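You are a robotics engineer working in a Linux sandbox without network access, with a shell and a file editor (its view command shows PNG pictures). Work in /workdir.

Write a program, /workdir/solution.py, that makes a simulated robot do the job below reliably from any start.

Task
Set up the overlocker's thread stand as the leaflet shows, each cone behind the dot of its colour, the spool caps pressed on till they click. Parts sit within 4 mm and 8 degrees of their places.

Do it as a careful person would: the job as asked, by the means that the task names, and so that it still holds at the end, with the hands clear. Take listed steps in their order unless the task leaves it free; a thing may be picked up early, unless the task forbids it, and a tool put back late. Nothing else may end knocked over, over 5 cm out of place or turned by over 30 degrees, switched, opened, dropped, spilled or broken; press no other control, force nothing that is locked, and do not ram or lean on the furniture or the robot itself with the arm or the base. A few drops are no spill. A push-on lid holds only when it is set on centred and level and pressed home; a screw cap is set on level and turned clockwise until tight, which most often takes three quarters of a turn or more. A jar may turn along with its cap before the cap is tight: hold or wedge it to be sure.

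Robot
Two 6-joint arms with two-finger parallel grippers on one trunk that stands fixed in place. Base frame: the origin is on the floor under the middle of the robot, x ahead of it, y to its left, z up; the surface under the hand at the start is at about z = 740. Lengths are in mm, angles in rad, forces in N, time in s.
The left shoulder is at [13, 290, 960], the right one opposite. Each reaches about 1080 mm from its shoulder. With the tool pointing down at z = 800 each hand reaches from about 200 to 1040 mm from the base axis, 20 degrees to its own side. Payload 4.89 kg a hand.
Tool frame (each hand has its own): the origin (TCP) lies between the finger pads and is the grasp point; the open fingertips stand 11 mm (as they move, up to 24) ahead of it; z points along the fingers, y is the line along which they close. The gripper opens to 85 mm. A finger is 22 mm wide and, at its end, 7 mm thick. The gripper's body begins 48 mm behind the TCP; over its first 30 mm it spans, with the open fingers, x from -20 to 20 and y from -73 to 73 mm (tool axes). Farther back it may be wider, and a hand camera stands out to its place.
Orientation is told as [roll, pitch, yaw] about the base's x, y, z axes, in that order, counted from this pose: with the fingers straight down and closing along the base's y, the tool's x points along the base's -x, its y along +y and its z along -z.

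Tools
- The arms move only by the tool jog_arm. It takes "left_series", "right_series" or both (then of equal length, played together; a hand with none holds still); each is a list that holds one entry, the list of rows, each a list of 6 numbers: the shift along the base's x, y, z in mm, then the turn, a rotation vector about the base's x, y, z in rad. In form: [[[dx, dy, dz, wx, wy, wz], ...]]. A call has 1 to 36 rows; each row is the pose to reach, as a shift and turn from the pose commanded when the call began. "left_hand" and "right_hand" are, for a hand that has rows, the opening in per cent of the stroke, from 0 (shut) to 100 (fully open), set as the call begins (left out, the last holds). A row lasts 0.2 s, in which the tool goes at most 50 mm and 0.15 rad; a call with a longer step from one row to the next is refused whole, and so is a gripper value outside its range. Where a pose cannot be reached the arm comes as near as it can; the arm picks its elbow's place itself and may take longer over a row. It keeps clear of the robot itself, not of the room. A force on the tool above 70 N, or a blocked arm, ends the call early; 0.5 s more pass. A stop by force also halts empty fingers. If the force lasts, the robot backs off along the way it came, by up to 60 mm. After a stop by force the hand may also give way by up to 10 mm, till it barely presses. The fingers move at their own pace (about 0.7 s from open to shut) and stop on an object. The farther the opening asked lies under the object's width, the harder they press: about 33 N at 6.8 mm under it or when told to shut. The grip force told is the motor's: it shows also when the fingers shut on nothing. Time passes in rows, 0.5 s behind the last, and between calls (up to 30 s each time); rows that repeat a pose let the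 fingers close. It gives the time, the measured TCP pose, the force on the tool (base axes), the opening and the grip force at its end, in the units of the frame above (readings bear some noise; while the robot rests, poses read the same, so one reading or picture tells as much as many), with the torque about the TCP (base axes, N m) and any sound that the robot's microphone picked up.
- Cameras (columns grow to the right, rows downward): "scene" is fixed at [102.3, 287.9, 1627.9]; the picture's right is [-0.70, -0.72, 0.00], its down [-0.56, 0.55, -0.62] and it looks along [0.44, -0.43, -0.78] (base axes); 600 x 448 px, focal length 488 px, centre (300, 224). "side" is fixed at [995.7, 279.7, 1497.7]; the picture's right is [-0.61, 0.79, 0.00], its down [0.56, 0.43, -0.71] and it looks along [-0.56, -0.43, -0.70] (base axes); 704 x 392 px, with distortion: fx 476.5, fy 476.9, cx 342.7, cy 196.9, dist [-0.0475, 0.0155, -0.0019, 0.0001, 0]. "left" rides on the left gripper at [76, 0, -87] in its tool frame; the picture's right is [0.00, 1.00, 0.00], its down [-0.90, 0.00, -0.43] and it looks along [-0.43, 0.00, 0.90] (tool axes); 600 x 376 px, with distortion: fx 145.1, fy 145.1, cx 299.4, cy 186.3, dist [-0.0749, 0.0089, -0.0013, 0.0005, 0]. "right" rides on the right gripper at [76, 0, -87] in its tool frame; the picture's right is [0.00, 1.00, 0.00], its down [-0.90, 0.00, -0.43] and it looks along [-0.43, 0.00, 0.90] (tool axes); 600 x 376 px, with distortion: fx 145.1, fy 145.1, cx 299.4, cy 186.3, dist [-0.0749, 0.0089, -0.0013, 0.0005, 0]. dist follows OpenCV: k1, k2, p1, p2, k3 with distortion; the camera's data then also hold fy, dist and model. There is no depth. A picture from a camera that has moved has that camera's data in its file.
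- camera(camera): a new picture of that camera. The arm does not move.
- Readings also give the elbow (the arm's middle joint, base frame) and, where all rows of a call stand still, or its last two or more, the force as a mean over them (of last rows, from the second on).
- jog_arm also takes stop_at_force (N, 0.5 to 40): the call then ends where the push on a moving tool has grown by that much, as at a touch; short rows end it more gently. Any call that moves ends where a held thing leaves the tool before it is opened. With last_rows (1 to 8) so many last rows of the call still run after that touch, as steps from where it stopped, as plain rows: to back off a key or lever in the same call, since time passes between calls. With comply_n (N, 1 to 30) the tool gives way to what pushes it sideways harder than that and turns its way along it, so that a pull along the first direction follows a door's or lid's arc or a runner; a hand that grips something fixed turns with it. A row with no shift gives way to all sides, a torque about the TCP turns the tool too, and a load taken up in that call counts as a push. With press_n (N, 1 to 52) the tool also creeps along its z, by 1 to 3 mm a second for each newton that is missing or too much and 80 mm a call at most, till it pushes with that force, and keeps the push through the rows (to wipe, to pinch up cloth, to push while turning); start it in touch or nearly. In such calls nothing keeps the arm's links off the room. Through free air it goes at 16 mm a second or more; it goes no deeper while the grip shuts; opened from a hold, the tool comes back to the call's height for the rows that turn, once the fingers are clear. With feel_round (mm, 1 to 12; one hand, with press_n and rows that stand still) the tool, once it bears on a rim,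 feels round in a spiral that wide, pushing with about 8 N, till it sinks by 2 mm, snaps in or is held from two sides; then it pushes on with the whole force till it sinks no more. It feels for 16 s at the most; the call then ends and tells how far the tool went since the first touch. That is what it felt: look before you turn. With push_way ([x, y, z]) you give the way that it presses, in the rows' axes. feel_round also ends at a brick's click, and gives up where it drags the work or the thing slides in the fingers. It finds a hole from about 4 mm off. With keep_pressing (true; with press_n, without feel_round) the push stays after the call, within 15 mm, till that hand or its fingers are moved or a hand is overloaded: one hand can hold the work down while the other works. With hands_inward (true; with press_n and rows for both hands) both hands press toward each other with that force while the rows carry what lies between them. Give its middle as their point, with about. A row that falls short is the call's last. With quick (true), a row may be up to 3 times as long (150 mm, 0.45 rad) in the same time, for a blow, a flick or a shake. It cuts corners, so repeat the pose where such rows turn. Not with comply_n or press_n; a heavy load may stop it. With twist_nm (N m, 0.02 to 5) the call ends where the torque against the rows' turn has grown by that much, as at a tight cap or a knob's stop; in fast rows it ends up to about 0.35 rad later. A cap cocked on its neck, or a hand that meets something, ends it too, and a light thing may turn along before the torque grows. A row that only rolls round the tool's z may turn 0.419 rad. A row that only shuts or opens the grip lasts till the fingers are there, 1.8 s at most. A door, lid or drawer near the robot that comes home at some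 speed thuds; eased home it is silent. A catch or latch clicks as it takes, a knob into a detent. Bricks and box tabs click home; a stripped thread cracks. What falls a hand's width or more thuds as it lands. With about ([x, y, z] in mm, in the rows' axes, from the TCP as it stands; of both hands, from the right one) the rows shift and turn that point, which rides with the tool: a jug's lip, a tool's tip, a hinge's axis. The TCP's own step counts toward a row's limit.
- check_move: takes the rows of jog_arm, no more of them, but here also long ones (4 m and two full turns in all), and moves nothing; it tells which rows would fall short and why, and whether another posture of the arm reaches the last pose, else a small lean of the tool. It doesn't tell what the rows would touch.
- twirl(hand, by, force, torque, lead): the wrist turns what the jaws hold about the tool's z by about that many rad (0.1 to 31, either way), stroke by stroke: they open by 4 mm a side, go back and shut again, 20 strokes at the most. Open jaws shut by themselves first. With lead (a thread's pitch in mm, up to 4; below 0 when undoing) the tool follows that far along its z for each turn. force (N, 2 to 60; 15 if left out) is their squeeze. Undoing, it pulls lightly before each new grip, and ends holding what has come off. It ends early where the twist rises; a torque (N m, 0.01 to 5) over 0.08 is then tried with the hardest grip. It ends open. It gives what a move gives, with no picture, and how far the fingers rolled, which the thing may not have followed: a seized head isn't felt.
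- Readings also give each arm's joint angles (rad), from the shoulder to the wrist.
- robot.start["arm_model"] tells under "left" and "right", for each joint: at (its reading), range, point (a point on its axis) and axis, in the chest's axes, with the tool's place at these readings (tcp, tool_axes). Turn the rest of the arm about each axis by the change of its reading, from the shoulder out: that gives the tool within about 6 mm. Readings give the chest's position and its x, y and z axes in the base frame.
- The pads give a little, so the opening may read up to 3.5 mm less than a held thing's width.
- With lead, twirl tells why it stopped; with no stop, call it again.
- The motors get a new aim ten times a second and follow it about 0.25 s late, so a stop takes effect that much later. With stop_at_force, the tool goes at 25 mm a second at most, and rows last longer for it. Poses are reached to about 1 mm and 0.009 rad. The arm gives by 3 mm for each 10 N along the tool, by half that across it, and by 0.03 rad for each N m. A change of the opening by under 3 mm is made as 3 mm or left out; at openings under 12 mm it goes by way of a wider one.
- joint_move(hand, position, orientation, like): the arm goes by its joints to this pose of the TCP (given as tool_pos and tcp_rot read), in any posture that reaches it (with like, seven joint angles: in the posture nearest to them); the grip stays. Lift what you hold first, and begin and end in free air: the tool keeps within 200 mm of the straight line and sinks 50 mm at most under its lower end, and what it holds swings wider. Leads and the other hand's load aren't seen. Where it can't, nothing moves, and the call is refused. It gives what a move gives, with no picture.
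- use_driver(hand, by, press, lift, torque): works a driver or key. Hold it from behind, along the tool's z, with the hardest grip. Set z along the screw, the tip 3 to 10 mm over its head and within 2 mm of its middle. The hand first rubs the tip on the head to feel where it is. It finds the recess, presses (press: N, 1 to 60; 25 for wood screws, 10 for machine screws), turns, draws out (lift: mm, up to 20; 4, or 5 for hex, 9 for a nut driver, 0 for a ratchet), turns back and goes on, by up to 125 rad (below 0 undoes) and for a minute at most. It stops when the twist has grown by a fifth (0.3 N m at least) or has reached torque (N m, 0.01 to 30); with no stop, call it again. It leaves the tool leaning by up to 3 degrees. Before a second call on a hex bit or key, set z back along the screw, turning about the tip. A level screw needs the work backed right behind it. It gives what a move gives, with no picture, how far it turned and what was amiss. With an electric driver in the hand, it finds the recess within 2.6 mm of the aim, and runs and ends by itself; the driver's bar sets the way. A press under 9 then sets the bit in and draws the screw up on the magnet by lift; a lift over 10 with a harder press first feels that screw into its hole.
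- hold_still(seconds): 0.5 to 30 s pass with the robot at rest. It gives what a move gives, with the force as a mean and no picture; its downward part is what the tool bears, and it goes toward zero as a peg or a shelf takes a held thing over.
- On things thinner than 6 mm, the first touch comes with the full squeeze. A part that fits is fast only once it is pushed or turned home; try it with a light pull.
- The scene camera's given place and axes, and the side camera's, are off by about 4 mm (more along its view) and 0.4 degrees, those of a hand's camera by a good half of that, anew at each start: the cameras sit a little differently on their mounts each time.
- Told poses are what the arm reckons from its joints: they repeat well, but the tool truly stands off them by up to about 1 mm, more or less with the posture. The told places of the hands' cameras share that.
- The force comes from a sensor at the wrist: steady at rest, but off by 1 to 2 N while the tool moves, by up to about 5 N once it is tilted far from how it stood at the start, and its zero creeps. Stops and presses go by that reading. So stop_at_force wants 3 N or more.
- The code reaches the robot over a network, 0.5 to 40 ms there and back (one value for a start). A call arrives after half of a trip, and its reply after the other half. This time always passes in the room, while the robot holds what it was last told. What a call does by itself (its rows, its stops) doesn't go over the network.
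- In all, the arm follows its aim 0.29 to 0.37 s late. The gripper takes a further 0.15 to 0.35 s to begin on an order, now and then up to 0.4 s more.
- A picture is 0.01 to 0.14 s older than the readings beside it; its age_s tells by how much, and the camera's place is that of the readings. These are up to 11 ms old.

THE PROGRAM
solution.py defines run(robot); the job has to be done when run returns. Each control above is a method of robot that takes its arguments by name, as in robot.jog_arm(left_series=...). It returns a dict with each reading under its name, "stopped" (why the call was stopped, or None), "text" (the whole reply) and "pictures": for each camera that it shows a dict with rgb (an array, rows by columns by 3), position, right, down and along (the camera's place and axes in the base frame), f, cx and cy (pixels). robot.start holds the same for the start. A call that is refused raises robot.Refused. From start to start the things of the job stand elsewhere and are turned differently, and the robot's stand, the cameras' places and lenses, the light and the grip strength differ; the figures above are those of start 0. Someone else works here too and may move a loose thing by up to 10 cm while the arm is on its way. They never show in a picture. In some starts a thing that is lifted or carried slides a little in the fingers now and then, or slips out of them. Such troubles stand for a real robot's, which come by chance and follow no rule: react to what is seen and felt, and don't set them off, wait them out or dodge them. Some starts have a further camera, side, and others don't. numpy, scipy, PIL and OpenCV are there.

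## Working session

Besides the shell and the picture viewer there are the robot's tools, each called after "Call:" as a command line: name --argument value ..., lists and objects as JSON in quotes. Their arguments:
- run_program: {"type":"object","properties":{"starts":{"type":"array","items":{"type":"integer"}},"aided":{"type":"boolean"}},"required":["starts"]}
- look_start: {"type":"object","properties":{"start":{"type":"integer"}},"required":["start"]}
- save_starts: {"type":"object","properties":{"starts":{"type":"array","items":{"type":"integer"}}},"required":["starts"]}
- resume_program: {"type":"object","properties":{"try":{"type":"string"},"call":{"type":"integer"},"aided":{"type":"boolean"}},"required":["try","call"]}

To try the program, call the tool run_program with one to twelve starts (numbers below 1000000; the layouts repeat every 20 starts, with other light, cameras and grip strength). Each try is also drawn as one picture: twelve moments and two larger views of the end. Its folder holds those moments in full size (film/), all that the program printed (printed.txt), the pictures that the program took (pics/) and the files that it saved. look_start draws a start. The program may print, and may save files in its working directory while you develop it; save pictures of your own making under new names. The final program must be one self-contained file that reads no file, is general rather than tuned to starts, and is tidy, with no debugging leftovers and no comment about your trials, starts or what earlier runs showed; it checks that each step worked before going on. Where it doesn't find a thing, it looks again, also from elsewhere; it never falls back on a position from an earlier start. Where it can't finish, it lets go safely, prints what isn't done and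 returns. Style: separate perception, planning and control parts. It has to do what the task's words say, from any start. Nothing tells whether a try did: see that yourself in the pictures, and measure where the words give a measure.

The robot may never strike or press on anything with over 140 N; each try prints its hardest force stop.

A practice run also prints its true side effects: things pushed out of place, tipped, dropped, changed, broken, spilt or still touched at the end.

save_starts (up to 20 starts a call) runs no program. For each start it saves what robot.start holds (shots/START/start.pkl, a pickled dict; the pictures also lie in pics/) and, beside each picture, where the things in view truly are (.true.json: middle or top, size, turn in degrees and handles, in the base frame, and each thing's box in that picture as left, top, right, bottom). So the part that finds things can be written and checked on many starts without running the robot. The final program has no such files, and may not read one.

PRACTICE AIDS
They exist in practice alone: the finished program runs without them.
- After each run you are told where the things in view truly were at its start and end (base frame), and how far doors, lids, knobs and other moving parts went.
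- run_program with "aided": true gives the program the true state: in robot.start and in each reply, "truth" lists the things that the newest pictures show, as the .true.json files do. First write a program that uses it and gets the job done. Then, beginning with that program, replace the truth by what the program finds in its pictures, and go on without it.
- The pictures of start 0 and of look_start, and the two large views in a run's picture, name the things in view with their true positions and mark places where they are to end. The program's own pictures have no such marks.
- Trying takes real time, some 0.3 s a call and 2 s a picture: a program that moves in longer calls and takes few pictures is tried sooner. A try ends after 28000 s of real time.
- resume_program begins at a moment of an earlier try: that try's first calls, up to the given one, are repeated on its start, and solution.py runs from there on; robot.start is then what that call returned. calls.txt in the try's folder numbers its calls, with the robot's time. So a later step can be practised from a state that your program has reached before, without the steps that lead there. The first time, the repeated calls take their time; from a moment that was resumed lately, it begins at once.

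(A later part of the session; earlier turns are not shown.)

```bash
cd /workdir && cat src/d_*.py
```

```text
# ======================================================================================
# Planning
# ======================================================================================

MAX_TILT = 1.1      # of the tool from straight down
LAST_DROP = 2.5     # a part may be let go that high over the mat
HOVER = 20          # between a part and the top of what it goes on or in


def cheapest_first(options):
    """The items of (cost, item) pairs in the order of their costs, without those of infinite cost."""
    return [item for cost, item in sorted(options, key=lambda option: option[0]) if cost < np.inf]


class Terrain:
    """The height of whatever stands on the table, as seen from above."""
    CELL = 2.0

    def __init__(self, scene, things, floor):
        self.corner = scene.home[:2] - [600, 900]
        self.floor, self.scene = floor, scene
        self.tops = np.zeros((550, 900), np.float32)
        if scene.mat:
            outline = np.int32(self._cells(scene.mat.skin()))[::-1].T
            cv2.fillConvexPoly(self.tops, cv2.convexHull(outline), float(scene.level))
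        for thing in things:
            points = thing.bulk()
            np.maximum.at(self.tops, self._cells(points), points[:, 2])
        self._widened = {}

    def _cells(self, points):
        cells = np.round((points[:, :2] - self.corner) / self.CELL).astype(int)
        return tuple(np.clip(cells, 0, np.array(self.tops.shape) - 1).T)

    def widened(self, margin):
        if margin not in self._widened:
            disc = cv2.getStructuringElement(cv2.MORPH_ELLIPSE, (2 * round(margin / self.CELL) + 1,) * 2)
            self._widened[margin] = cv2.dilate(self.tops, disc)
        return self._widened[margin]

    def depth(self, points, margin):
        """How far the points must rise to pass over everything within the margin round them."""
        return float((np.maximum(self.widened(margin)[self._cells(points)], self.floor) - points[:, 2]).max())

    def share_blocked(self, points, margin):
        return float((self.widened(margin)[self._cells(points)] > points[:, 2]).mean())

    def depth_in_leaflet(self, points):
        """The same for the space where the leaflet may stand."""
        behind = points[:, 0] - self.scene.leaflet_x
        near = (behind > 0) & (np.abs(points[:, 1] - self.scene.home[1]) < 400)
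        tops = self.scene.level + np.minimum(3.5 * behind[near], 265)
        return float((tops - points[near, 2]).max(initial=-1000))

    def clearing(self, points, margin):
        return max(self.depth(points, margin), self.depth_in_leaflet(points))


class Workspace:
    """Rules of thumb for where one arm moves with ease."""

    def __init__(self, root, side):
        self.root, self.side = np.array(root, float), side

    def bearing(self, pose):
        return float(np.arctan2(pose.p[1] - self.root[1], pose.p[0] - self.root[0]))

    def swing_and_yaw(self, pose):
        """The tool's lean and its yaw, the yaw counted so that the wrist never winds up."""
        swing = turn_between(-Z, pose.axis)
        yaw = Pose(R=swing.T @ pose.R @ DOWN).yaw
        return Pose().turn_to(Pose(R=swing)), self.bearing(pose) + wrap(yaw - self.bearing(pose))

    def strain(self, pose):
        """Zero where the arm is at ease, over 1 where it is stretched, cramped or wound too far."""
        wrist = pose.p - 242 * pose.axis - self.root
        outward = unit(wrist * [1, 1, 0])
        radius = wrist @ outward
        link = unit(np.cross(np.cross(Z, outward), -pose.axis))
        reach = np.linalg.norm(np.sqrt(max(radius ** 2 - 134 ** 2, 0)) * outward + wrist[2] * Z - 100 * link)
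        wound = abs(self.swing_and_yaw(pose)[1] - self.bearing(pose))
        return max(0, (reach - 780) / 35, (320 - radius) / 70, (wound - 2.3) / 0.4)

    def between(self, start, end, step=25, turn_step=0.12):
        """Poses from the start to the end, both included, in even steps."""
        (swing0, yaw0), (swing1, yaw1) = self.swing_and_yaw(start), self.swing_and_yaw(end)
        turning = np.linalg.norm(swing1 - swing0) + abs(yaw1 - yaw0)
        count = int(max(np.linalg.norm(end.p - start.p) / step, turning / turn_step)) + 1
        return [Pose(start.p + share * (end.p - start.p),
                     turn(swing0 + share * (swing1 - swing0)) @ turn((yaw0 + share * (yaw1 - yaw0)) * Z) @ DOWN)
                for share in np.linspace(0, 1, count + 1)]

    def route(self, start, end, body, terrain, laden):
        """A path that clears the terrain with the body's points; with a load, no higher than needed."""
        straight = self.between(start, end, 8, 0.045)
        gone = np.array([np.linalg.norm((pose.p - start.p)[:2]) for pose in straight])
        best = None
        for bow in (0, -45, 45, -90) if laden and gone[-1] > 150 else (0,):
            bows = bow * np.minimum(1, np.minimum(gone, gone[-1] - gone) / 90)
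            poses = [pose.shifted(aside * X) for pose, aside in zip(straight, bows)]
            need = [pose.p[2] + 10 + terrain.clearing(pose.apply(body), 9) for pose in poses]
            need = maximum_filter1d(need, 9)    # the arm cuts corners
            need = np.minimum(np.maximum.accumulate(need), np.maximum.accumulate(need[::-1])[::-1])
            heights = np.maximum(need, min(start.p[2], end.p[2]) if laden else [pose.p[2] for pose in poses])
            poses = [pose.at_height(z) for pose, z in zip(poses, heights)]
            cost = (heights.mean() + 0.2 * abs(bow) + 100 * max(map(self.strain, poses[::3]))
                    + max(0, terrain.scene.home[0] - 160 - min(pose.p[0] for pose in poses)))
            if best is None or cost < best[0]:
                best = cost, poses
        poses = best[1]
        return [poses[0], *poses[:-1:2 if laden else 3], poses[-1], poses[-1], end]

    def viewpoints(self, point, offset, yaw, tilt, terrain, gap):
        """Tool poses that have the point at that offset from the camera, nearest to the wish first."""
        options = []
        for swerve, lean in itertools.product(wrap(all_round(12)), (0, -0.3, 0.3)):
            rotation = turn((yaw + swerve) * Z) @ turn(-(tilt + lean) * Y) @ DOWN
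            pose = Pose(point - rotation @ (CAMERA + offset), rotation)
            lift = max(0, 12 + terrain.clearing(pose.apply(hand_skin(gap)), 10))
            pose = pose.shifted(lift * Z)
            if self.strain(pose) < 1:
                options.append((abs(swerve) + 3 * abs(lean) + lift / 60 + 2 * self.strain(pose), pose))
        return cheapest_first(options)


@dataclass(eq=False)
class Grip:
    """A way to hold a part: the tool's pose in the part's frame, but for a spin about its axis."""
    pose: Pose
    width: float
    opening: float
    lean: float = 0         # of the tool against the part's axis
    from_above: bool = False
    give: float = 3.5       # the jaws may shut that much farther than the width


def grips_for(shape, angle):
    """The grips square to the axis that may suit a part which is at that angle from upright."""
    rules = shape.handling
    for lean, side in itertools.product(np.pi / 16 * np.arange(-15, 17), rules.sides):
        rotation, spin = turn(-lean * Y) @ DOWN, Pose(R=turn(side * Z))
        way, sin, cos = rotation[:, 2], np.sin(lean), np.cos(lean)
        if abs(lean) < MAX_TILT:
            beyond = 12 * abs(sin)
            if angle > 1:
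                beyond = min(beyond, rules.width / 2 - 1.2 - 11 * cos)
            tips = np.array([np.sign(lean) * beyond, 0, rules.lowest + 11 * abs(sin)])
            yield Grip(spin * Pose(tips - fingertip_depth(rules.width) * way, rotation),
                       rules.width, rules.width + rules.spare, lean, from_above=True)
        elif rules.rests:
            for beyond, across in ((6, 0), (4, 0), (4, 3 * np.sign(lean))):
                tips = rules.waist * Z + min(beyond, rules.girth / 2 - 1.2) * way + across * np.cross(way, Y)
                yield Grip(spin * Pose(tips - fingertip_depth(rules.girth) * way, rotation),
                           rules.girth, rules.girth + 20, lean)


def tip_clearance(shape, grip, angle):
    """How high the fingertips are over the ground when the part rests at that angle, leaning to the tool."""
    up = np.array([-np.sign(grip.lean) * np.sin(angle), 0, np.cos(angle)])
    corners = grip.pose.apply([(x, 0, fingertip_depth(grip.width)) for x in (-11, 11)])
    return (corners @ up).min() - (shape.skin @ up).min()


def turning_grips(shape, angle, end):
    """The grips that can turn a part from one angle against upright to another, the least tilted first."""
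    options = []
    for grip in grips_for(shape, angle):
        tilt = max(abs(angle - abs(grip.lean)) * (angle > 0.5), abs(end - abs(grip.lean)))
        if tilt < MAX_TILT and tip_clearance(shape, grip, end) > -LAST_DROP:
            if angle < 1 or tip_clearance(shape, grip, angle) > 0.8:
                options.append((tilt, grip))
    return cheapest_first(options)


def ends_for(shape, angle):
    """The angles at which a part that is now at that angle may be set down, the most useful first."""
    rules = shape.handling
    return (*rules.rights, *[rest for rest in rules.rests if rest < min(3, angle + 0.7)])


def goes_straight(part):
    """Whether the part's pose in the jaws would be sure enough to take it to its seat in one go."""
    angle = angle_between(part.pose.axis, Z)
    return angle < 0.1 or (part.shape in RODS and (angle < 0.28 or abs(angle - np.pi / 2) < 0.02))


def pinches_for(part):
    """Tool poses that have some stretch of the part between the pads, with its width and a cost."""
    shape, skin = part.shape, part.skin()
    sizes = shape.high - shape.low
    length, lengthwise = sizes.max(), part.pose.R[:, sizes.argmax() if sizes.max() > 60 else 2]
    stations = np.linspace(-1, 1, 9) * (length / 2 - 10) if length > 80 else (0, -6, 6)
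    for station, yaw, tilt in itertools.product(stations, all_round(24), (0, -0.4, 0.4, -0.8, 0.8)):
        rotation = turn(yaw * Z) @ turn(tilt * Y) @ DOWN
        frame = Pose(part.centre + station * (lengthwise if length > 80 else rotation[:, 0]), rotation)
        skew = np.arcsin(min(1, abs(lengthwise @ frame.R[:, 1])))
        skew = skew if length > 80 else min(skew, np.pi / 2 - skew)
        between = frame.local(skin)
        between = between[np.abs(between[:, 0]) < 12]
        if len(between) == 0 or (length > 60 and skew > 0.2):
            continue
        (_, left, near), (_, right, far) = between.min(0), between.max(0)
        width, beyond = round(right - left), min(8, (far - near) / 2)
        if width < 73:
            tool = frame * Pose((0, (left + right) / 2, (near + far) / 2 + beyond - fingertip_depth(width)))
            yield tool, width, beyond, 2 * abs(tilt) + 4 * abs(station) / length + width / 25 + 3 * skew


@dataclass
class Plan:
    """Where a part is picked and where it is let go, as tool poses in the part's frame."""
    grip: Grip
    pick: Pose
    place: Pose
    spot: Pose = None   # where it is set down on the mat, if it does not go to its seat


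class Planner:
    """Chooses grips for one part that the arm reaches and that keep the hand clear of everything."""

    def __init__(self, scene, workspace, reaches, part):
        self.scene, self.workspace, self.reaches = scene, workspace, reaches
        self.part, self.shape, self.angle = part, part.shape, angle_between(part.pose.axis, Z)
        others = scene.things(but=part)
        self.elsewhere = Terrain(scene, others, scene.table)
        # What the part rests on is no higher than its underside, however that was measured.
        underside = part.skin()[:, 2].min()
        self.around = Terrain(scene, others, min(scene.table, underside))
        self.around.tops[np.abs(self.around.tops - underside) < 3] = underside
        self._picks = {}

    def cost(self, tool, grip, terrain, rise):
        """How awkward the tool's pose is; infinite if it will not do."""
        tilt, roll = angle_between(tool.axis, -Z), abs(tool.R[2, 1])
        if tilt > MAX_TILT or roll > 0.45:
            return np.inf
        strain = max(self.workspace.strain(tool), self.workspace.strain(tool.shifted(rise * Z)))
        skin = tool.apply(np.r_[hand_skin(grip.width), hand_skin(grip.opening)])
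        if strain >= 1 or terrain.depth(skin, 2) >= 0:
            return np.inf
        crowding = sum(terrain.depth(skin, margin) > 0 for margin in (4, 8, 14))
        wish = -self.workspace.side * np.pi / 2 + wrap(2 * self.scene.base.pose.yaw) / 2
        swerve = abs(wrap(self.workspace.swing_and_yaw(tool)[1] - wish))
        return 2 * tilt + 6 * roll + crowding + 2 * strain + swerve + max(0, terrain.depth_in_leaflet(skin)) / 15

    def holds(self, pose, grip, terrain, rise=60):
        """The ways to hold the part in that pose with that grip, the best first."""
        holds = [Pose(R=turn(spin * Z)) * grip.pose for spin in all_round(self.shape.handling.symmetry)]
        return cheapest_first((self.cost(pose * hold, grip, terrain, rise), hold) for hold in holds)

    def reachable(self, pose, holds, rise=60):
        return next((hold for hold in holds[:4] if self.reaches(pose * hold, rise)), None)

    def is_untried(self, hold):
        tool = self.part.pose * hold
        return all(np.linalg.norm(tool.turn_to(failed)) + np.linalg.norm(tool.p - failed.p) / 40 > 0.45
                   for failed in self.part.setbacks if failed)

    def pick(self, grip):
        """The best way to take hold of the part with that grip, or None."""
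        if grip not in self._picks:
            holds = filter(self.is_untried, self.holds(self.part.pose, grip, self.around))
            self._picks[grip] = self.reachable(self.part.pose, list(holds))
        return self._picks[grip]

    def to_seat(self, seat, rise):
        """A plan that takes the part to its seat in one go, or None."""
        if not goes_straight(self.part):
            return None
        for grip in turning_grips(self.shape, self.angle, 0):
            holds = self.holds(seat, grip, self.elsewhere, rise) if grip.from_above else []
            pick = holds and self.pick(grip)
            if pick and self.shape is MAST:     # it goes in turned as it stood in the rack, if it can
                holds.sort(key=lambda hold: np.linalg.norm((seat * hold).turn_to(self.part.pose * pick)) > 0.8)
            place = pick and self.reachable(seat, holds, rise)
            if place:
                return Plan(grip, pick, place)
        return None

    def to_mat(self, near):
        """A plan that sets the part down on a free spot, as nearly upright as may be, or None."""
        rules = self.shape.handling
        for end in ends_for(self.shape, self.angle):
            for grip in turning_grips(self.shape, self.angle, end):
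                landing = self.pick(grip) and self.landing(grip, end, near)
                if landing:
                    return Plan(grip, self.pick(grip), *landing)
        rests = sorted((*rules.rights[:1], *rules.rests), key=lambda rest: abs(rest - self.angle))
        for grip in self.pinches()[:12]:
            if self.reaches(self.part.pose * grip.pose, 60):
                for end in (*rests[:2], self.angle):
                    landing = self.landing(grip, end, near)
                    if landing:
                        return Plan(grip, grip.pose, *landing)
        return None

    def pinches(self):
        """Makeshift grips for a part that is hemmed in, the best first."""
        part, options = self.part, []
        for tool, width, beyond, cost in pinches_for(part):
            for opening in (width + 14, width + 7):
                lift = max(0, 1 + self.around.depth(tool.apply(np.r_[hand_skin(width), hand_skin(opening)]), 2))
                raised = tool.shifted(lift * Z)
                grip = Grip(part.pose.inverse() * raised, width, opening, give=0.6 * width)
                if lift < beyond - 0.5 and self.is_untried(grip.pose) and self.passes_part(raised, opening):
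                    options.append((cost + lift / 3 + self.cost(raised, grip, self.around, 60), grip))
                    break
        return cheapest_first(options)

    def passes_part(self, tool, opening):
        """Whether the open hand comes down to that pose without touching the part."""
        trail = tool.apply(hand_skin(opening)) + np.arange(0, 60, 3)[:, None, None] * Z
        return not self.shape.contains(self.part.pose.local(trail)).any()

    def slide(self, way):
        """How far the part should slide that way to lie freest, and what share of it that frees."""
        shape, terrain = self.shape, self.around
        inset = (shape.skin[::3] - shape.middle) * (1 - 6 / (shape.high - shape.low))
        core = self.part.pose.apply(shape.middle + inset)
        gains = {0: 0}
        for length in range(30, 220, 10):
            moved = core + length * way
            off_table = np.any(np.abs(self.scene.mat.pose.local(moved.mean(0))[:2]) > (190, 420))
            if off_table or terrain.share_blocked(moved, 0) > terrain.share_blocked(core, 0) + 0.03:
                break
            gains[length] = terrain.share_blocked(core, 22) - terrain.share_blocked(moved, 22)
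        return max(gains.items(), key=lambda item: min(item[1], 0.7))

    def shove(self):
        """Where the shut fingers start to push the part into the open, and by what shift; or None."""
        part, skin, fist, options = self.part, self.part.skin(), Grip(Pose(), 0, 0), []
        for heading in self.scene.base.pose.yaw + all_round(16):
            way, across = turn(heading * Z)[:, :2].T
            length, gain = self.slide(way)
            if gain < 0.05:
                continue
            rear = skin[skin @ way < (skin @ way).min() + 3].mean(0)
            for aside, side, tilt in itertools.product((0, -10, 10), (-1, 1), (0, -0.4, 0.4)):
                rotation = turn((heading + side * np.pi / 2) * Z) @ turn(tilt * Y) @ DOWN
                tips = rear - 18 * way + aside * across
                tips[2] = skin[:, 2].min() + 2.5 + 11 * abs(np.sin(tilt))
                tool = Pose(tips - fingertip_depth(0) * rotation[:, 2], rotation)
                cost = max(self.cost(tool.shifted(gone * way), fist, self.around, 60)
                           for gone in range(0, length + 11, 10))
                if cost < np.inf and self.passes_part(tool, 0):
                    options.append((cost + length / 50 + abs(aside) / 10 - 8 * gain, (tool, (length + 9) * way)))
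        return next(((tool, shift) for tool, shift in cheapest_first(options)[:12]
                     if self.reaches(tool, 60) and self.reaches(tool.shifted(shift), 60)), None)

    def landing(self, grip, angle, near):
        """A hold and a pose in which the part can be set down on a free piece of the mat, or None."""
        shape, terrain = self.shape, self.elsewhere
        spots = self.scene.mat.pose.apply([(x, y, 0) for x in range(-110, 111, 20) for y in range(-350, 351, 20)])
        spots[:, 2] = self.scene.level

        def awkwardness(spot):
            crowding = sum(terrain.depth(spot[None] + Z, margin) > 0 for margin in (30, 40, 56, 76))
            strain = self.workspace.strain(Pose(spot + 60 * Z, DOWN))
            return 150 * crowding + np.linalg.norm(spot - near) + 300 * strain

        onward = [other for end in (0, *ends_for(shape, angle)) if end < angle - 0.7
                  for other in turning_grips(shape, angle, end)]
        tried = []
        for spot in sorted(spots, key=awkwardness):
            if len(tried) == 10 or any(np.linalg.norm(spot - other) < 35 for other in tried):
                continue
            tried.append(spot)
            for yaw in np.pi + all_round(8) if shape is not GUIDE else (0, -0.8, 0.8, 1.57):
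                pose = resting(shape, angle, yaw, spot[2]).shifted(spot * [1, 1, 0])
                skin = pose.apply(shape.skin)
                if terrain.depth(skin + Z, 10) > 0 or self.scene.ground(skin).min() < spot[2] - 4:
                    continue
                if angle > 1 and not any(self.holds(pose, other, terrain) for other in onward):
                    continue
                hold = self.reachable(pose, self.holds(pose.shifted(LAST_DROP * Z), grip, terrain))
                if hold:
                    return hold, pose
        return None
```

```bash
cd /workdir && cat src/e_*.py; sed -n 1,260p src/f_*.py
```

```text
# ======================================================================================
# Control
# ======================================================================================

class Mishap(Exception):
    """Something did not go as planned."""


class OutOfReach(Mishap):
    """The arm cannot get there."""


class NotFound(Mishap):
    """No picture shows the part."""


class Dropped(Mishap):
    """The part has left the fingers."""

    def __init__(self, shape):
        super().__init__(f"the {shape.name} slipped out of the fingers")
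        self.shape = shape


class Arm:
    """One arm with its gripper and camera."""

    def __init__(self, robot, name):
        self.robot, self.name = robot, name
        self.side = 1 if name == "left" else -1
        root = np.add(robot.start["arm_model"][name]["point"][0], robot.start["chest position"])
        self.workspace = Workspace(root, self.side)
        self.mount = Pose()
        self.load = None    # the held part, with its pose in the tool frame
        self.width = 0      # of the held part
        self.snapped = False
        self._note(robot.start)

    def _note(self, reply):
        self.snapped |= "snap" in reply.get("text", "")
        if self.name + "_tool_pos" in reply:
            rotation = Rotation.from_euler("xyz", reply[self.name + "_tcp_rot"]).as_matrix()
            self.pose = Pose(reply[self.name + "_tool_pos"], rotation @ DOWN)
            self.gap = float(reply[self.name + "_finger_gap"])
        if self.load and (self.gap < self.width - 4 or "left the tool" in (reply.get("stopped") or "")):
            shape, self.load = self.load.shape, None
            raise Dropped(shape)

    def _series(self, poses):
        rows = [[*map(float, pose.p - self.pose.p), *map(float, self.pose.turn_to(pose))] for pose in poses]
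        return {self.name + "_series": [rows]}

    def _jog(self, poses, opening=None, **options):
        if opening is not None:
            options[self.name + "_hand"] = float(np.clip(opening / 0.85, 0, 100))
        try:
            reply = self.robot.jog_arm(**self._series(poses), **options)
        except self.robot.Refused as refusal:
            raise Mishap(f"a move was refused: {refusal}") from refusal
        self._note(reply)
        return reply["stopped"]

    def held(self):
        """The held part as it stands in the room."""
        return self.load and Thing(self.load.shape, self.pose * self.load.pose)

    def body(self, opening=None):
        """Points on the hand and on its load, in the tool frame."""
        skins = [hand_skin(round(gap)) for gap in (self.gap, opening) if gap is not None]
        return np.concatenate(skins + ([self.load.bulk()] if self.load else []))

    def look(self):
        reply = self.robot.camera(camera=self.name)
        self._note(reply)
        return View(reply["pictures"][self.name], self.pose, self.gap, self.mount)

    def pause(self, seconds):
        self._note(self.robot.hold_still(seconds=seconds))

    def reaches(self, pose, rise=0):
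        """Whether the arm gets to the pose, to that much above it and a little to either side."""
        aside = 6 * unit((pose.p - self.workspace.root) * [1, 1, 0])
        above = pose.shifted(rise * Z)
        poses = self.workspace.between(self.pose, above, 300, 0.8)[1:]
        first = len(poses)
        poses += [above.shifted(aside), above.shifted(-aside), pose.shifted(-aside), pose.shifted(aside)]
        try:
            text = self.robot.check_move(**self._series(poses))["text"]
        except self.robot.Refused:
            return False
        return all(int(row) < first for row in re.findall(r"\d+", text.split("(")[0])) and "no clear" not in text

    def move(self, path, opening=None, step=30):
        """Goes through the poses in free air."""
        rows = []
        for start, end in zip([self.pose, *path], path):
            count = max(np.linalg.norm(end.p - start.p) / step, np.linalg.norm(start.turn_to(end)) / 0.14)
            rows += [start.toward(end, share) for share in np.linspace(0, 1, int(count) + 2)[1:]]
        rows.append(path[-1])
        for first in range(0, len(rows), 36):
            batch = rows[first:first + 36]
            stopped = self._jog(batch, opening)
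            if stopped:
                raise Mishap(f"the {self.name} arm was stopped: {stopped}")
        if np.linalg.norm(self.pose.p - path[-1].p) > 4:
            self._jog([self.pose.toward(path[-1], share) for share in (0.3, 0.6, 1, 1)])
        if np.linalg.norm(self.pose.p - path[-1].p) > 8:
            raise Mishap(f"the {self.name} arm fell short")

    def rise(self, height, step=30):
        self.move([self.pose.shifted(height * Z)], step=step)

    def aim(self, pose, point=np.zeros(3), tolerance=0.5):
        """Brings a point of the tool frame exactly to where it is in that pose.

        The joints ignore very short moves, so each correction takes a run-up.
        """
        run_up = 8 * turn(self.workspace.bearing(pose) * Z) @ [0.6, 0.8, 0.4]
        for _ in range(3):
            miss = pose.apply(point) - self.pose.apply(point)
            if np.linalg.norm(miss[:2]) < tolerance and abs(miss[2]) < 3:
                return
            self.move([pose.shifted(run_up), pose.shifted(run_up), pose])

    def feel(self, shift, force, step=5.0):
        """Goes straight by the shift till the push has grown by the force; tells whether it did."""
        shares = np.linspace(0, 1, min(36, int(np.linalg.norm(shift) / step) + 1) + 1)[1:]
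        poses = [self.pose.shifted(share * shift) for share in shares]
        return self._jog(poses, stop_at_force=force) is not None

    def lower(self, distance, force, step=5.0):
        return self.feel(-distance * Z, force, step)

    def open(self, opening):
        self.load = None
        self._jog([self.pose], opening)

    def shut(self):
        self._jog([self.pose], 0)
        return self.gap


# ======================================================================================
# Job
# ======================================================================================

ATTEMPTS = 14       # at one step
OVER_CONES, OVER_ALL = 66, 155  # heights above the mat
SETBACKS = (Mishap, ValueError, LookupError)    # the latter two: a fit to a picture broke down
TOUCH = 6           # the force that counts as a touch
# Where a part is tried, across and along the jaws, if it does not go in where it is aimed.
TAPS = ([(0, 0)],
        [(0, 0), (1.6, 0), (-1.6, 0), (0.8, 1.4), (-0.8, -1.4), (-0.8, 1.4), (0.8, -1.4)],
        [(3.2, 0), (-3.2, 0), (2.4, 1.4), (-2.4, -1.4), (2.4, -1.4), (-2.4, 1.4), (0, 2.8), (0, -2.8)],
        [(0, 0), (4.8, 0), (-4.8, 0), (4, 1.4), (-4, -1.4), (4, -1.4), (-4, 1.4), (6.4, 0), (-6.4, 0)])


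@dataclass(eq=False)
class Step:
    """One part's way onto the stand."""
    shape: Shape
    seat: Pose              # on the base
    entry: float            # how far it slides in or on
    needs: object = None    # the step whose part it goes on
    done: bool = False

    def __str__(self):
        return f"{self.shape.name} at {self.seat.p[1]:+.0f} mm along the base"


def steps_for(base, dots):
    """The leaflet's steps; each row is filled from the end that is far from its parts."""
    foot = BASE_HEIGHT - HOLE_DEPTH
    top = foot + SPINDLE.height
    layers = [([SPINDLE] * 4, foot, HOLE_DEPTH, 1), ([HOLDER] * 4, BASE_HEIGHT, top - BASE_HEIGHT, -1),
              ([CONES[dot] for dot in dots], BASE_HEIGHT + 4, top - BASE_HEIGHT - 4, 1),
              ([CAP] * 4, top - 14, 14, -1)]
    steps, below = [], [None] * 4
    for shapes, height, entry, side in layers:
        below = [Step(shape, Pose((SPINDLE_X, y, height)), entry, needs)
                 for shape, y, needs in zip(shapes, SLOTS, below)]
        steps += sorted(below, key=lambda step: side * (base.pose * step.seat).p[1])
    mast = Step(MAST, Pose((MAST_X, 0, foot)), HOLE_DEPTH)
    return [*steps, mast, Step(GUIDE, Pose((MAST_X, 0, foot + MAST.height - 16)), 16, mast)]


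class Job:
    def __init__(self, robot):
        self.left, self.right = Arm(robot, "left"), Arm(robot, "right")
        self.arm = None     # the one at work; the other is parked
        self.scene = None
        self.steps = []
        self.missing = {}   # for each shape that has gone astray, where it was last

    # ---- Getting about ----

    def over_all(self):
        """The height above the mat that clears whatever may stand there, seen or not."""
        return OVER_ALL + BASE_HEIGHT * all(thing.shape is not MAST for thing in self.scene.things())

    def travel(self, pose, opening=None, floor=None):
        """Goes to the pose; the empty hand passes over the floor's height, a load only over what is there."""
        arm, scene = self.arm, self.scene
        floor = self.over_all() if floor is None else floor
        if arm.load:
            floor = 0 if len(scene.loose) + len(scene.fitted) + 1 >= len(self.steps) else OVER_CONES
        terrain = Terrain(scene, scene.things(), scene.level + floor)
        arm.move(arm.workspace.route(arm.pose, pose, arm.body(opening), terrain, bool(arm.load)), opening)

    def look_at(self, point, distance, yaw=None, tilt=0, opening=None, aside=0, floor=None):
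        arm, scene = self.arm, self.scene
        floor = floor or self.over_all()
        yaw = -arm.side * np.pi / 2 if yaw is None else yaw
        hanging = max(0, arm.load.skin()[:, 2].max() - 20) if arm.load else 0
        terrain = Terrain(scene, scene.things(), scene.level + floor + hanging)
        poses = arm.workspace.viewpoints(np.array(point), distance * Z - aside * X, yaw, tilt, terrain,
                                         round(opening or arm.gap))
        pose = next((pose for pose in poses[:8] if arm.reaches(pose)), None)
        if pose is None:
            raise OutOfReach("no viewpoint is in reach")
        self.travel(pose, opening)
        return arm.look()

    def park(self):
        if self.arm:
            x, y, z = self.scene.home
            self.travel(Pose((np.clip(x - 50, 420, 550), y + 430 * self.arm.side, z + 300), DOWN))
            self.arm = None

    def use(self, arm):
        if arm is not self.arm:
            self.park()
            self.arm = arm

    def arms_for(self, point):
        """Both arms, the better suited first."""
        aside = point[1] - self.scene.base.pose.p[1]
        if self.arm and (np.linalg.norm((point - self.arm.pose.p)[:2]) < 120 or (abs(aside) < 60 and point[0] > 380)):
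            left_first = self.arm is self.left
        else:
            left_first = aside > -60 if point[0] > 380 else point[1] > 0
        return (self.left, self.right) if left_first else (self.right, self.left)

    # ---- Getting to know the table ----

    def look_for_base(self):
        for x, y in ((520, 0), (740, 0), (380, 0), (620, 200), (620, -200)):
            views = []
            for arm in (self.left, self.right) if y >= 0 else (self.right, self.left):
                lookout = Pose((x, y + 280 * arm.side, TABLE_LEVEL + 320), DOWN)
                arm.move([arm.pose.at_height(lookout.p[2]), lookout], 85)
                views.append(arm.look())
            found = [base for view in views if (base := find_base(view, (x + 40, y), (320, 400)))]
            if found:
                return max(found, key=lambda base: base.score)
        raise Mishap("the base was not found")

    def survey(self, arm):
        """Pictures of that arm's side of the table."""
        self.use(arm)
        x, y, z = self.scene.home
        return [self.look_at((x + ahead, y + aside * arm.side, z), 300, 0, opening=85)
                for ahead, aside in ((-120, 340), (20, 280), (-110, 120))]

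    def calibrate_camera(self, arm):
        """Finds how the camera really sits, from views all round the base; gives the colours of its dots."""
        self.use(arm)
        across = -arm.side * np.pi / 2
        for _ in range(3):
            top = self.scene.base.pose.apply(BASE_HEIGHT * Z)
            floor = OVER_CONES if self.scene.rack else OVER_ALL
            views = [self.look_at(top, distance, yaw, tilt, floor=floor) for distance, yaw, tilt in (
                (270, -across, 0), (240, 0, 0.5), (240, across, 0.5), (190, across, 0))]
            base, mount = calibrate(self.scene.base, views)
            if base.score > 0.55:
                self.scene.base, arm.mount = base, mount
                return read_dots(base, views)
            self.relocate_base()
        raise Mishap(f"the {arm.name} camera could not be calibrated")

    def relocate_base(self):
        for ahead in (0, -80, 60):
            view = self.look_at(self.scene.base.pose.p + ahead * X, 300, 0)
            if self.scene.find_pushed_base([view]):
                return
        raise Mishap("the base was not found again")

    def get_to_know_table(self):
        scene = self.scene = Scene(self.look_for_base())
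        self.use(self.left)
        views = {arm: self.survey(arm) for arm in (self.right, self.left)}
        if not scene.find_rack(views[self.left]):
            scene.find_rack(views[self.right])
        for arm in (self.right, self.left):
            dots = self.calibrate_camera(arm)
            for view in views[arm]:
                view.camera = view.told * arm.mount
        scene.level = scene.base.pose.p[2]
        scene.take_stock(views[self.right] + views[self.left])
        self.steps = steps_for(scene.base, dots)

    def open_seats(self, shape):
        """The seats that a part of that shape could have fallen into."""
        def alike(other):
            return other is shape or (other in CONES.values() and shape in CONES.values())
        return [self.scene.base.pose * step.seat for step in self.steps
                if alike(step.shape) and not step.done and (not step.needs or step.needs.done)]

    def sweeps(self, near):
        """Pictures of the table round that point, then of both its sides, each with the area they show."""
        x, y, z = self.scene.home
        near = np.array([np.clip(near[0], x - 200, x + 110), near[1], z])
        first, second = self.arms_for(near)
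        self.use(first)
        yield [self.look_at(near + shift, 250, 0, opening=85) for shift in (
            (20, 70 * first.side, 0), (40, -70 * first.side, 0), (-80, 0, 0))], near[:2], (170, 220)
        for arm in (first, second):
            yield self.survey(arm), (x - 20, y + 310 * arm.side), (300, 370)

    def hunt(self, shape, near):
        """Yields matches for a part that has gone missing near the point, the likeliest first."""
        scene, doubtful = self.scene, []
        for views, middle, reach in self.sweeps(near):
            if not scene.follow_base(views):
                scene.find_pushed_base(views)
            if shape in RODS:
                scene.find_pushed_rack(views)
            found = scene.find_strays(shape, views, middle, reach, self.open_seats(shape))
            yield from (part for part in found[:2] if part.plausible)
            doubtful += [part for part in found if not part.plausible]
        yield from sorted(doubtful, key=lambda part: -part.score)[:3]

    # ---- Picking ----

    def locate(self, shape):
        """A part of that shape; whatever has gone astray is sought first."""
        scene = self.scene
        while self.missing:
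            part = self.seek(*self.missing.popitem())
            if part and part.shape is shape:
                return part
        parts = [thing for thing in scene.loose if thing.shape is shape] or [self.seek(shape, scene.base.pose.p)]
        if parts[0] is None:
            raise NotFound(f"no {shape.name} was found")
        return min(parts, key=lambda part: (len(part.setbacks), part.pose.axis[2] > 0.8, -part.distance(scene.base)))

    def seek(self, shape, near):
        """Finds one more part of that shape and notes it in the scene; None if there is none."""
        for match in self.hunt(shape, near):
            part = self.examine(match)
            if part:
                self.scene.loose.append(foot_toward(part, near) if shape is MAST else part)
                return self.scene.loose[-1]
            self.scene.phantoms.append(match)
        return None

    def examine(self, match):
        """Looks at a match from several sides; gives the part if it is real."""
        scene = self.scene
        scene.loose.append(match)
        try:
            for arm in self.arms_for(match.centre):
                self.use(arm)
                with contextlib.suppress(OutOfReach):
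                    views = [self.look_at(match.centre, 170, yaw * arm.side, tilt, 60, floor=OVER_CONES)
                             for yaw, tilt in ((0, 0.6), (-np.pi / 2, 0.6), (-np.pi / 2, 0))]
                    part = scene.examine(match, views, self.open_seats(match.shape))
                    return part if part.plausible else None
        finally:
            scene.loose.remove(match)
        return None

    def is_seated(self, part, step):
        seat = self.scene.base.pose * step.seat
        turned = 0 if part.shape is not GUIDE else abs(wrap(part.pose.yaw - seat.yaw))
        return (np.linalg.norm(part.pose.p - seat.p) < 3.5
                and max(turned, angle_between(part.pose.axis, Z)) < 0.1)

    def measure(self, part, views, slack):
        """Updates the part's pose from the views, unless the newest shows that it has gone."""
        others = self.scene.things(but=part)
        seen = refine(part, views[-1:], (slack, slack, 0.7, 0.02, 0.02, 0.05), others)
        if seen.score < (0.17 if part.shape in RODS else 0.25) or seen.distance(part) > 2 * slack:
            return False
        if part.shape is SPINDLE and part.pose.axis[2] > 0.99:
            views = views[:1]   # the nearer views show it end-on, and less exactly
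        settled = max((self.scene.settle(start, views, others, self.open_seats(part.shape))
                       for start in (part, seen)), key=lambda fit: fit.score)
        unspun = turn_between(part.pose.axis, settled.pose.axis) @ part.pose.R
        part.pose = Pose(settled.pose.p, unspun) if part.shape.round else settled.pose
        part.score = settled.score
        return part.plausible

    def forget(self, part):
        """Notes that the part is not where, or not how, it was thought to be."""
        self.scene.loose.remove(part)
        self.missing[part.shape] = part.centre

    def close_in(self, part):
        """Measures the part from close above, a standing mast askance and across the jaws; gives that view."""
```

```bash
cd /workdir && sed -n 261,580p src/f_*.py
```

```text
        rules, tall = part.shape.handling, part.shape.height * abs(part.pose.axis[2])
        yaw, aside = (0, 40) if tall > 120 else (None, 0)
        view = self.look_at(part.centre, 150 + tall / 2, yaw, 0, rules.width + rules.spare, aside, OVER_CONES)
        if not self.measure(part, [view], 4):
            self.forget(part)
            raise Mishap(f"the {part.shape.name} is no longer there")
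        return view

    def prepare(self, part, step=None, near=None):
        """Closes in with an arm that can take the part to the step's seat or, failing that, to the mat.

        Gives the plan and the close view, or twice None.
        """
        first, second = self.arms_for(part.centre)
        turns = [(first, True), (second, True)]
        if step and goes_straight(part):
            turns = [(first, False), (second, True), (first, True)]
        for arm, mat_will_do in turns:
            self.use(arm)
            with contextlib.suppress(OutOfReach):
                view = self.close_in(part)
                part.pose = facing_down(part, self.scene.base.pose)
                planner = Planner(self.scene, arm.workspace, arm.reaches, part)
                plan = step and planner.to_seat(self.scene.base.pose * step.seat, step.entry + HOVER + 10)
                if not plan and mat_will_do:
                    plan = planner.to_mat(part.centre if near is None else near)
                if plan:
                    return plan, view
        return None, None

    def pick(self, part, plan, view):
        arm, grip = self.arm, plan.grip
        tips = (part.pose * plan.pick).apply(fingertip_depth(grip.opening) * Z)
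        reach = part.skin()[:, 2].max() if part.shape is not GUIDE else part.centre[2] + 10
        hover = max(40, reach - tips[2] + 20)
        self.travel((part.pose * plan.pick).shifted(hover * Z), grip.opening, floor=0)
        views = [view, arm.look()]
        there = self.measure(part, views, 1.5)
        target = part.pose * plan.pick
        if not there or np.linalg.norm(arm.pose.turn_to(target)) > 0.2:
            raise Mishap(f"the {part.shape.name} has moved")
        arm.aim(target.shifted(hover * Z), tolerance=0.7)
        if arm.lower(arm.pose.p[2] - target.p[2], TOUCH):
            if arm.pose.p[2] > target.p[2] + 4:
                part.setbacks += (target,)
                raise Mishap(f"the fingers met something over the {part.shape.name}")
            arm.rise(2)
        if not self.measure(part, [*views, arm.look()], 1.5):
            raise Mishap(f"the {part.shape.name} has moved")
        before = arm.pose.inverse() * part.pose
        if not -grip.give < arm.shut() - grip.width < 2:
            part.setbacks += (target,)
            if len(part.setbacks) > 1:
                self.forget(part)
                self.scene.phantoms.append(part)
            raise Mishap(f"the jaws shut to {arm.gap:.0f} mm on the {part.shape.name}")
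        self.scene.loose.remove(part)
        arm.load, arm.width = Thing(part.shape, squared(before, plan.pick.inverse())), arm.gap
        way = part.pose.axis if part.shape in RODS and part.pose.axis[2] > 0.96 else Z
        arm.move([arm.pose.shifted(self.way_out(part) * way)], step=12)

    def way_out(self, part):
        """How far straight up the part must go to be free of whatever it stands in or on."""
        terrain = Terrain(self.scene, self.scene.things(), self.scene.level)
        return max(0, terrain.depth(part.bulk(), 2)) + 15

    # ---- Placing ----

    def hover_over(self, step, plan, picked):
        """Carries the load over its seat and measures both; gives the part's pose when seated."""
        arm, scene, confirmed = self.arm, self.scene, False
        for _ in range(4):
            spin = plan.place * plan.pick.inverse()
            tool = scene.base.pose * step.seat * spin * arm.load.pose.inverse()
            self.travel(tool.shifted((step.entry + HOVER) * Z))
            view = arm.look()
            if abs(arm.gap - arm.width) > 1.5:
                arm.load.pose = arm.pose.inverse() * arm.held().pose.shifted(-HOVER * Z)
                raise Mishap(f"the {step.shape.name} has shifted in the fingers")
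            seen = measure_load(view, Thing(step.shape, arm.pose * picked), scene.things())
            arm.load.pose = arm.pose.inverse() * seen.pose
            if scene.follow_base([view], seen) or confirmed:
                return scene.base.pose * step.seat * spin
            before = scene.base.centre
            self.relocate_base()
            confirmed = np.linalg.norm(scene.base.centre - before) < 2
        raise Mishap("the base does not stay put")

    def insert(self, step, plan):
        """Lowers the load into its seat, feeling round for it if need be."""
        arm, picked = self.arm, self.arm.load.pose
        for taps in TAPS:
            seated = self.hover_over(step, plan, picked)
            tool = seated * arm.load.pose.inverse()
            along = unit(tool.R[:, 1] * [1, 1, 0])
            for a, b in taps:
                offset = a * np.cross(along, Z) + b * along
                arm.aim(tool.shifted(offset + (step.entry + 10) * Z), arm.load.pose.p)
                if self.slide_home(step, seated.p[2]):
                    return
                arm.rise(max(5, seated.p[2] + step.entry + 10 - arm.held().pose.p[2]))
        raise Mishap(f"the {step.shape.name} does not go into its seat")

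    def slide_home(self, step, level):
        """Lowers the load, and presses a cap; tells whether it went in or on."""
        arm = self.arm

        def short():
            return arm.held().pose.p[2] - level

        arm.lower(short() + 10, TOUCH)
        if short() > step.entry - 7:
            return False
        if step.shape is CAP:
            for force in (25, 35):
                if not arm.snapped:
                    arm.lower(force * 0.7, force, step=1)
            return arm.snapped
        if short() > 4:
            arm.lower(short() + 6, 2 * TOUCH, step=3)
        return True

    def let_go(self, opening, top):
        """Opens the jaws and lifts them over that height."""
        arm = self.arm
        arm.open(opening)
        arm.rise(max(20, top + 45 - arm.pose.p[2]))

    def set_down(self, hold, spot, opening):
        arm = self.arm
        tool = spot * hold
        sag = max(0, spot.apply(arm.load.shape.skin)[:, 2].min() - tool.apply(arm.load.skin())[:, 2].min())
        self.travel(tool.shifted((25 + sag) * Z))
        arm.lower(35 + sag, TOUCH / 2, step=3)
        part = arm.held()
        self.scene.loose.append(part)
        self.let_go(opening, part.skin()[:, 2].max())

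    def check_seated(self, step):
        """Whether the part shows in its seat, from where the hand is or from another side."""
        scene = self.scene
        for yaw in (None, 0):
            seat = scene.base.pose * step.seat
            view = self.arm.look() if yaw is None else self.look_at(seat.p + 60 * Z, 200, yaw, floor=OVER_CONES)
            part = refine(Thing(step.shape, seat), [view], (1, 1, 1.5, 0.01, 0.01, 0.02), scene.things())
            if part.score > PLAUSIBLE and self.is_seated(part, step):
                return True
        return False

    # ---- The steps ----

    def make_room(self, part):
        """Frees a part that cannot be gripped: a twin goes first, a neighbour is taken away, or it is pushed."""
        part.setbacks += (None,)
        if any(other.shape is part.shape and not other.setbacks for other in self.scene.loose):
            return
        for other in self.in_the_way(part):
            away = part.centre + 200 * unit((other.centre - part.centre) * [1, 1, 0])
            plan, view = self.prepare(other, near=away)
            if plan:
                self.pick(other, plan, view)
                self.set_down(plan.place, plan.spot, plan.grip.opening)
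                return
        self.shove(part)

    def in_the_way(self, part):
        """The part's loose neighbours, the nearest first, if it could be gripped without them."""
        neighbours = [other for other in self.scene.loose if other is not part and part.gap_to(other) < 90
                      and not (other.shape in RODS and other.pose.axis[2] > 0.95)]
        cleared = copy.copy(self.scene)
        cleared.loose = [thing for thing in self.scene.loose if thing not in neighbours]
        if neighbours and any(Planner(cleared, arm.workspace, lambda *_: True, part).to_mat(part.centre)
                              for arm in (self.left, self.right)):
            return sorted(neighbours, key=part.gap_to)
        return []

    def shove(self, part):
        """Pushes the part into the open with shut fingers."""
        for arm in self.arms_for(part.centre):
            self.use(arm)
            plan = Planner(self.scene, arm.workspace, arm.reaches, part).shove()
            if plan:
                start, shift = plan
                hover = np.ptp(part.skin()[:, 2]) + 25
                self.travel(start.shifted(hover * Z), 0, floor=0)
                arm.aim(start.shifted(hover * Z), tolerance=0.7)
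                self.forget(part)
                if arm.lower(hover, TOUCH):
                    arm.rise(2)
                arm.feel(shift, TOUCH)
                arm.move([arm.pose.shifted(-5 * unit(shift))])
                arm.rise(hover)
                self.missing[part.shape] = arm.pose.p
                return
        self.forget(part)
        raise Mishap(f"no grip suits the {part.shape.name}")

    def attempt(self, step):
        """Takes a part to its seat, or at least a stage toward that; tells whether it is seated."""
        scene = self.scene
        part = self.locate(step.shape)
        if self.is_seated(part, step) and step.shape is not CAP:
            scene.loose.remove(part)
            return True
        plan, view = self.prepare(part, step)
        if plan is None:
            self.make_room(part)
            return False
        arm = self.arm
        self.pick(part, plan, view)
        if plan.spot:
            self.set_down(plan.place, plan.spot, plan.grip.opening)
            return False
        arm.snapped = False
        try:
            self.insert(step, plan)
        except Dropped:
            if not (arm.snapped and step.shape is CAP):
                raise
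        except Mishap:
            self.put_aside(plan)
            raise
        seat = scene.base.pose * step.seat
        self.let_go(plan.grip.opening, seat.p[2] + max(step.shape.height, step.entry))
        if arm.snapped if step.shape is CAP else self.check_seated(step):
            return True
        self.missing[step.shape] = seat.p
        raise Mishap(f"the {step.shape.name} does not show in its seat")

    def put_aside(self, plan):
        arm, rules = self.arm, self.arm.load.shape.handling
        arm.rise(self.way_out(arm.held()))
        planner = Planner(self.scene, arm.workspace, arm.reaches, arm.held())
        landing = planner.landing(plan.grip, (rules.rights or rules.rests)[0], arm.pose.p)
        if landing:
            self.set_down(*landing, plan.grip.opening)

    def free_hand(self):
        """Lowers what the hand still holds till it touches, lets go and lifts the hand."""
        arm = self.arm
        if arm is None:
            return
        if arm.load:
            arm.lower(170, TOUCH)
        arm.open(min(85, arm.gap + 22) if arm.gap > 5 else 45)
        arm.rise(max(10, self.scene.level + 150 - arm.pose.p[2]))

    def recover(self, mishap):
        """Notes what has gone astray and frees the hand."""
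        arm = self.arm
        if isinstance(mishap, Dropped):
            self.missing[mishap.shape] = arm.pose.p
        elif arm and arm.load:
            self.missing[arm.load.shape] = arm.pose.p
        for _ in range(2):
            with contextlib.suppress(Mishap):
                return self.free_hand()

    def carry_out(self, step):
        vain_hunts = 0
        for _ in range(ATTEMPTS):
            try:
                if self.attempt(step):
                    step.done = True
                    self.scene.fitted.append((step.shape, step.seat))
                    return
            except SETBACKS as mishap:
                print(f"{step}: {mishap}")
                self.recover(mishap)
                vain_hunts += isinstance(mishap, NotFound)
                if vain_hunts == 2:
                    return

    def run(self):
        try:
            self.get_to_know_table()
        except SETBACKS as mishap:
            print(f"Not done: the whole stand, because {mishap}")
            return
        # Each step gets a second chance before the guide comes over the cones.
        for step in (*self.steps[:-2] * 2, *self.steps[-2:] * 2):
            if not step.done and (step.needs is None or step.needs.done):
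                self.carry_out(step)
        with contextlib.suppress(Mishap):
            self.park()
        for step in self.steps:
            if not step.done:
                print(f"Not done: {step}")


def facing_down(part, base):
    """The part's pose, spun so that its x points downward or, if it is round and upright, as the base's."""
    axis = part.pose.axis
    if not part.shape.round and (part.shape is GUIDE or axis[2] > 0.9):
        return part.pose
    wish = base.R[:, 0] if abs(axis[2]) > 0.995 else -Z
    x = unit(wish - (wish @ axis) * axis)
    return Pose(part.pose.p, np.c_[x, np.cross(axis, x), axis])


def foot_toward(rod, point):
    """A fallen rod with two like ends, taken to have toppled away from the point."""
    top = rod.pose.apply(rod.shape.height * Z)
    nearer = np.linalg.norm((top - point)[:2]) < np.linalg.norm((rod.pose.p - point)[:2])
    return end_for_end(rod) if rod.pose.axis[2] < -0.5 or (rod.pose.axis[2] < 0.5 and nearer) else rod


def squared(measured, planned):
    """A part's pose in the tool frame once the pads have centred and aligned it."""
    pads = 12 * Z
    error = measured * planned.inverse()
    pitch = turn(Pose().turn_to(error) * Y)
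    return Pose((error.apply(pads) - pitch @ pads) * [1, 0, 1], pitch) * planned


def run(robot):
    Job(robot).run()
```

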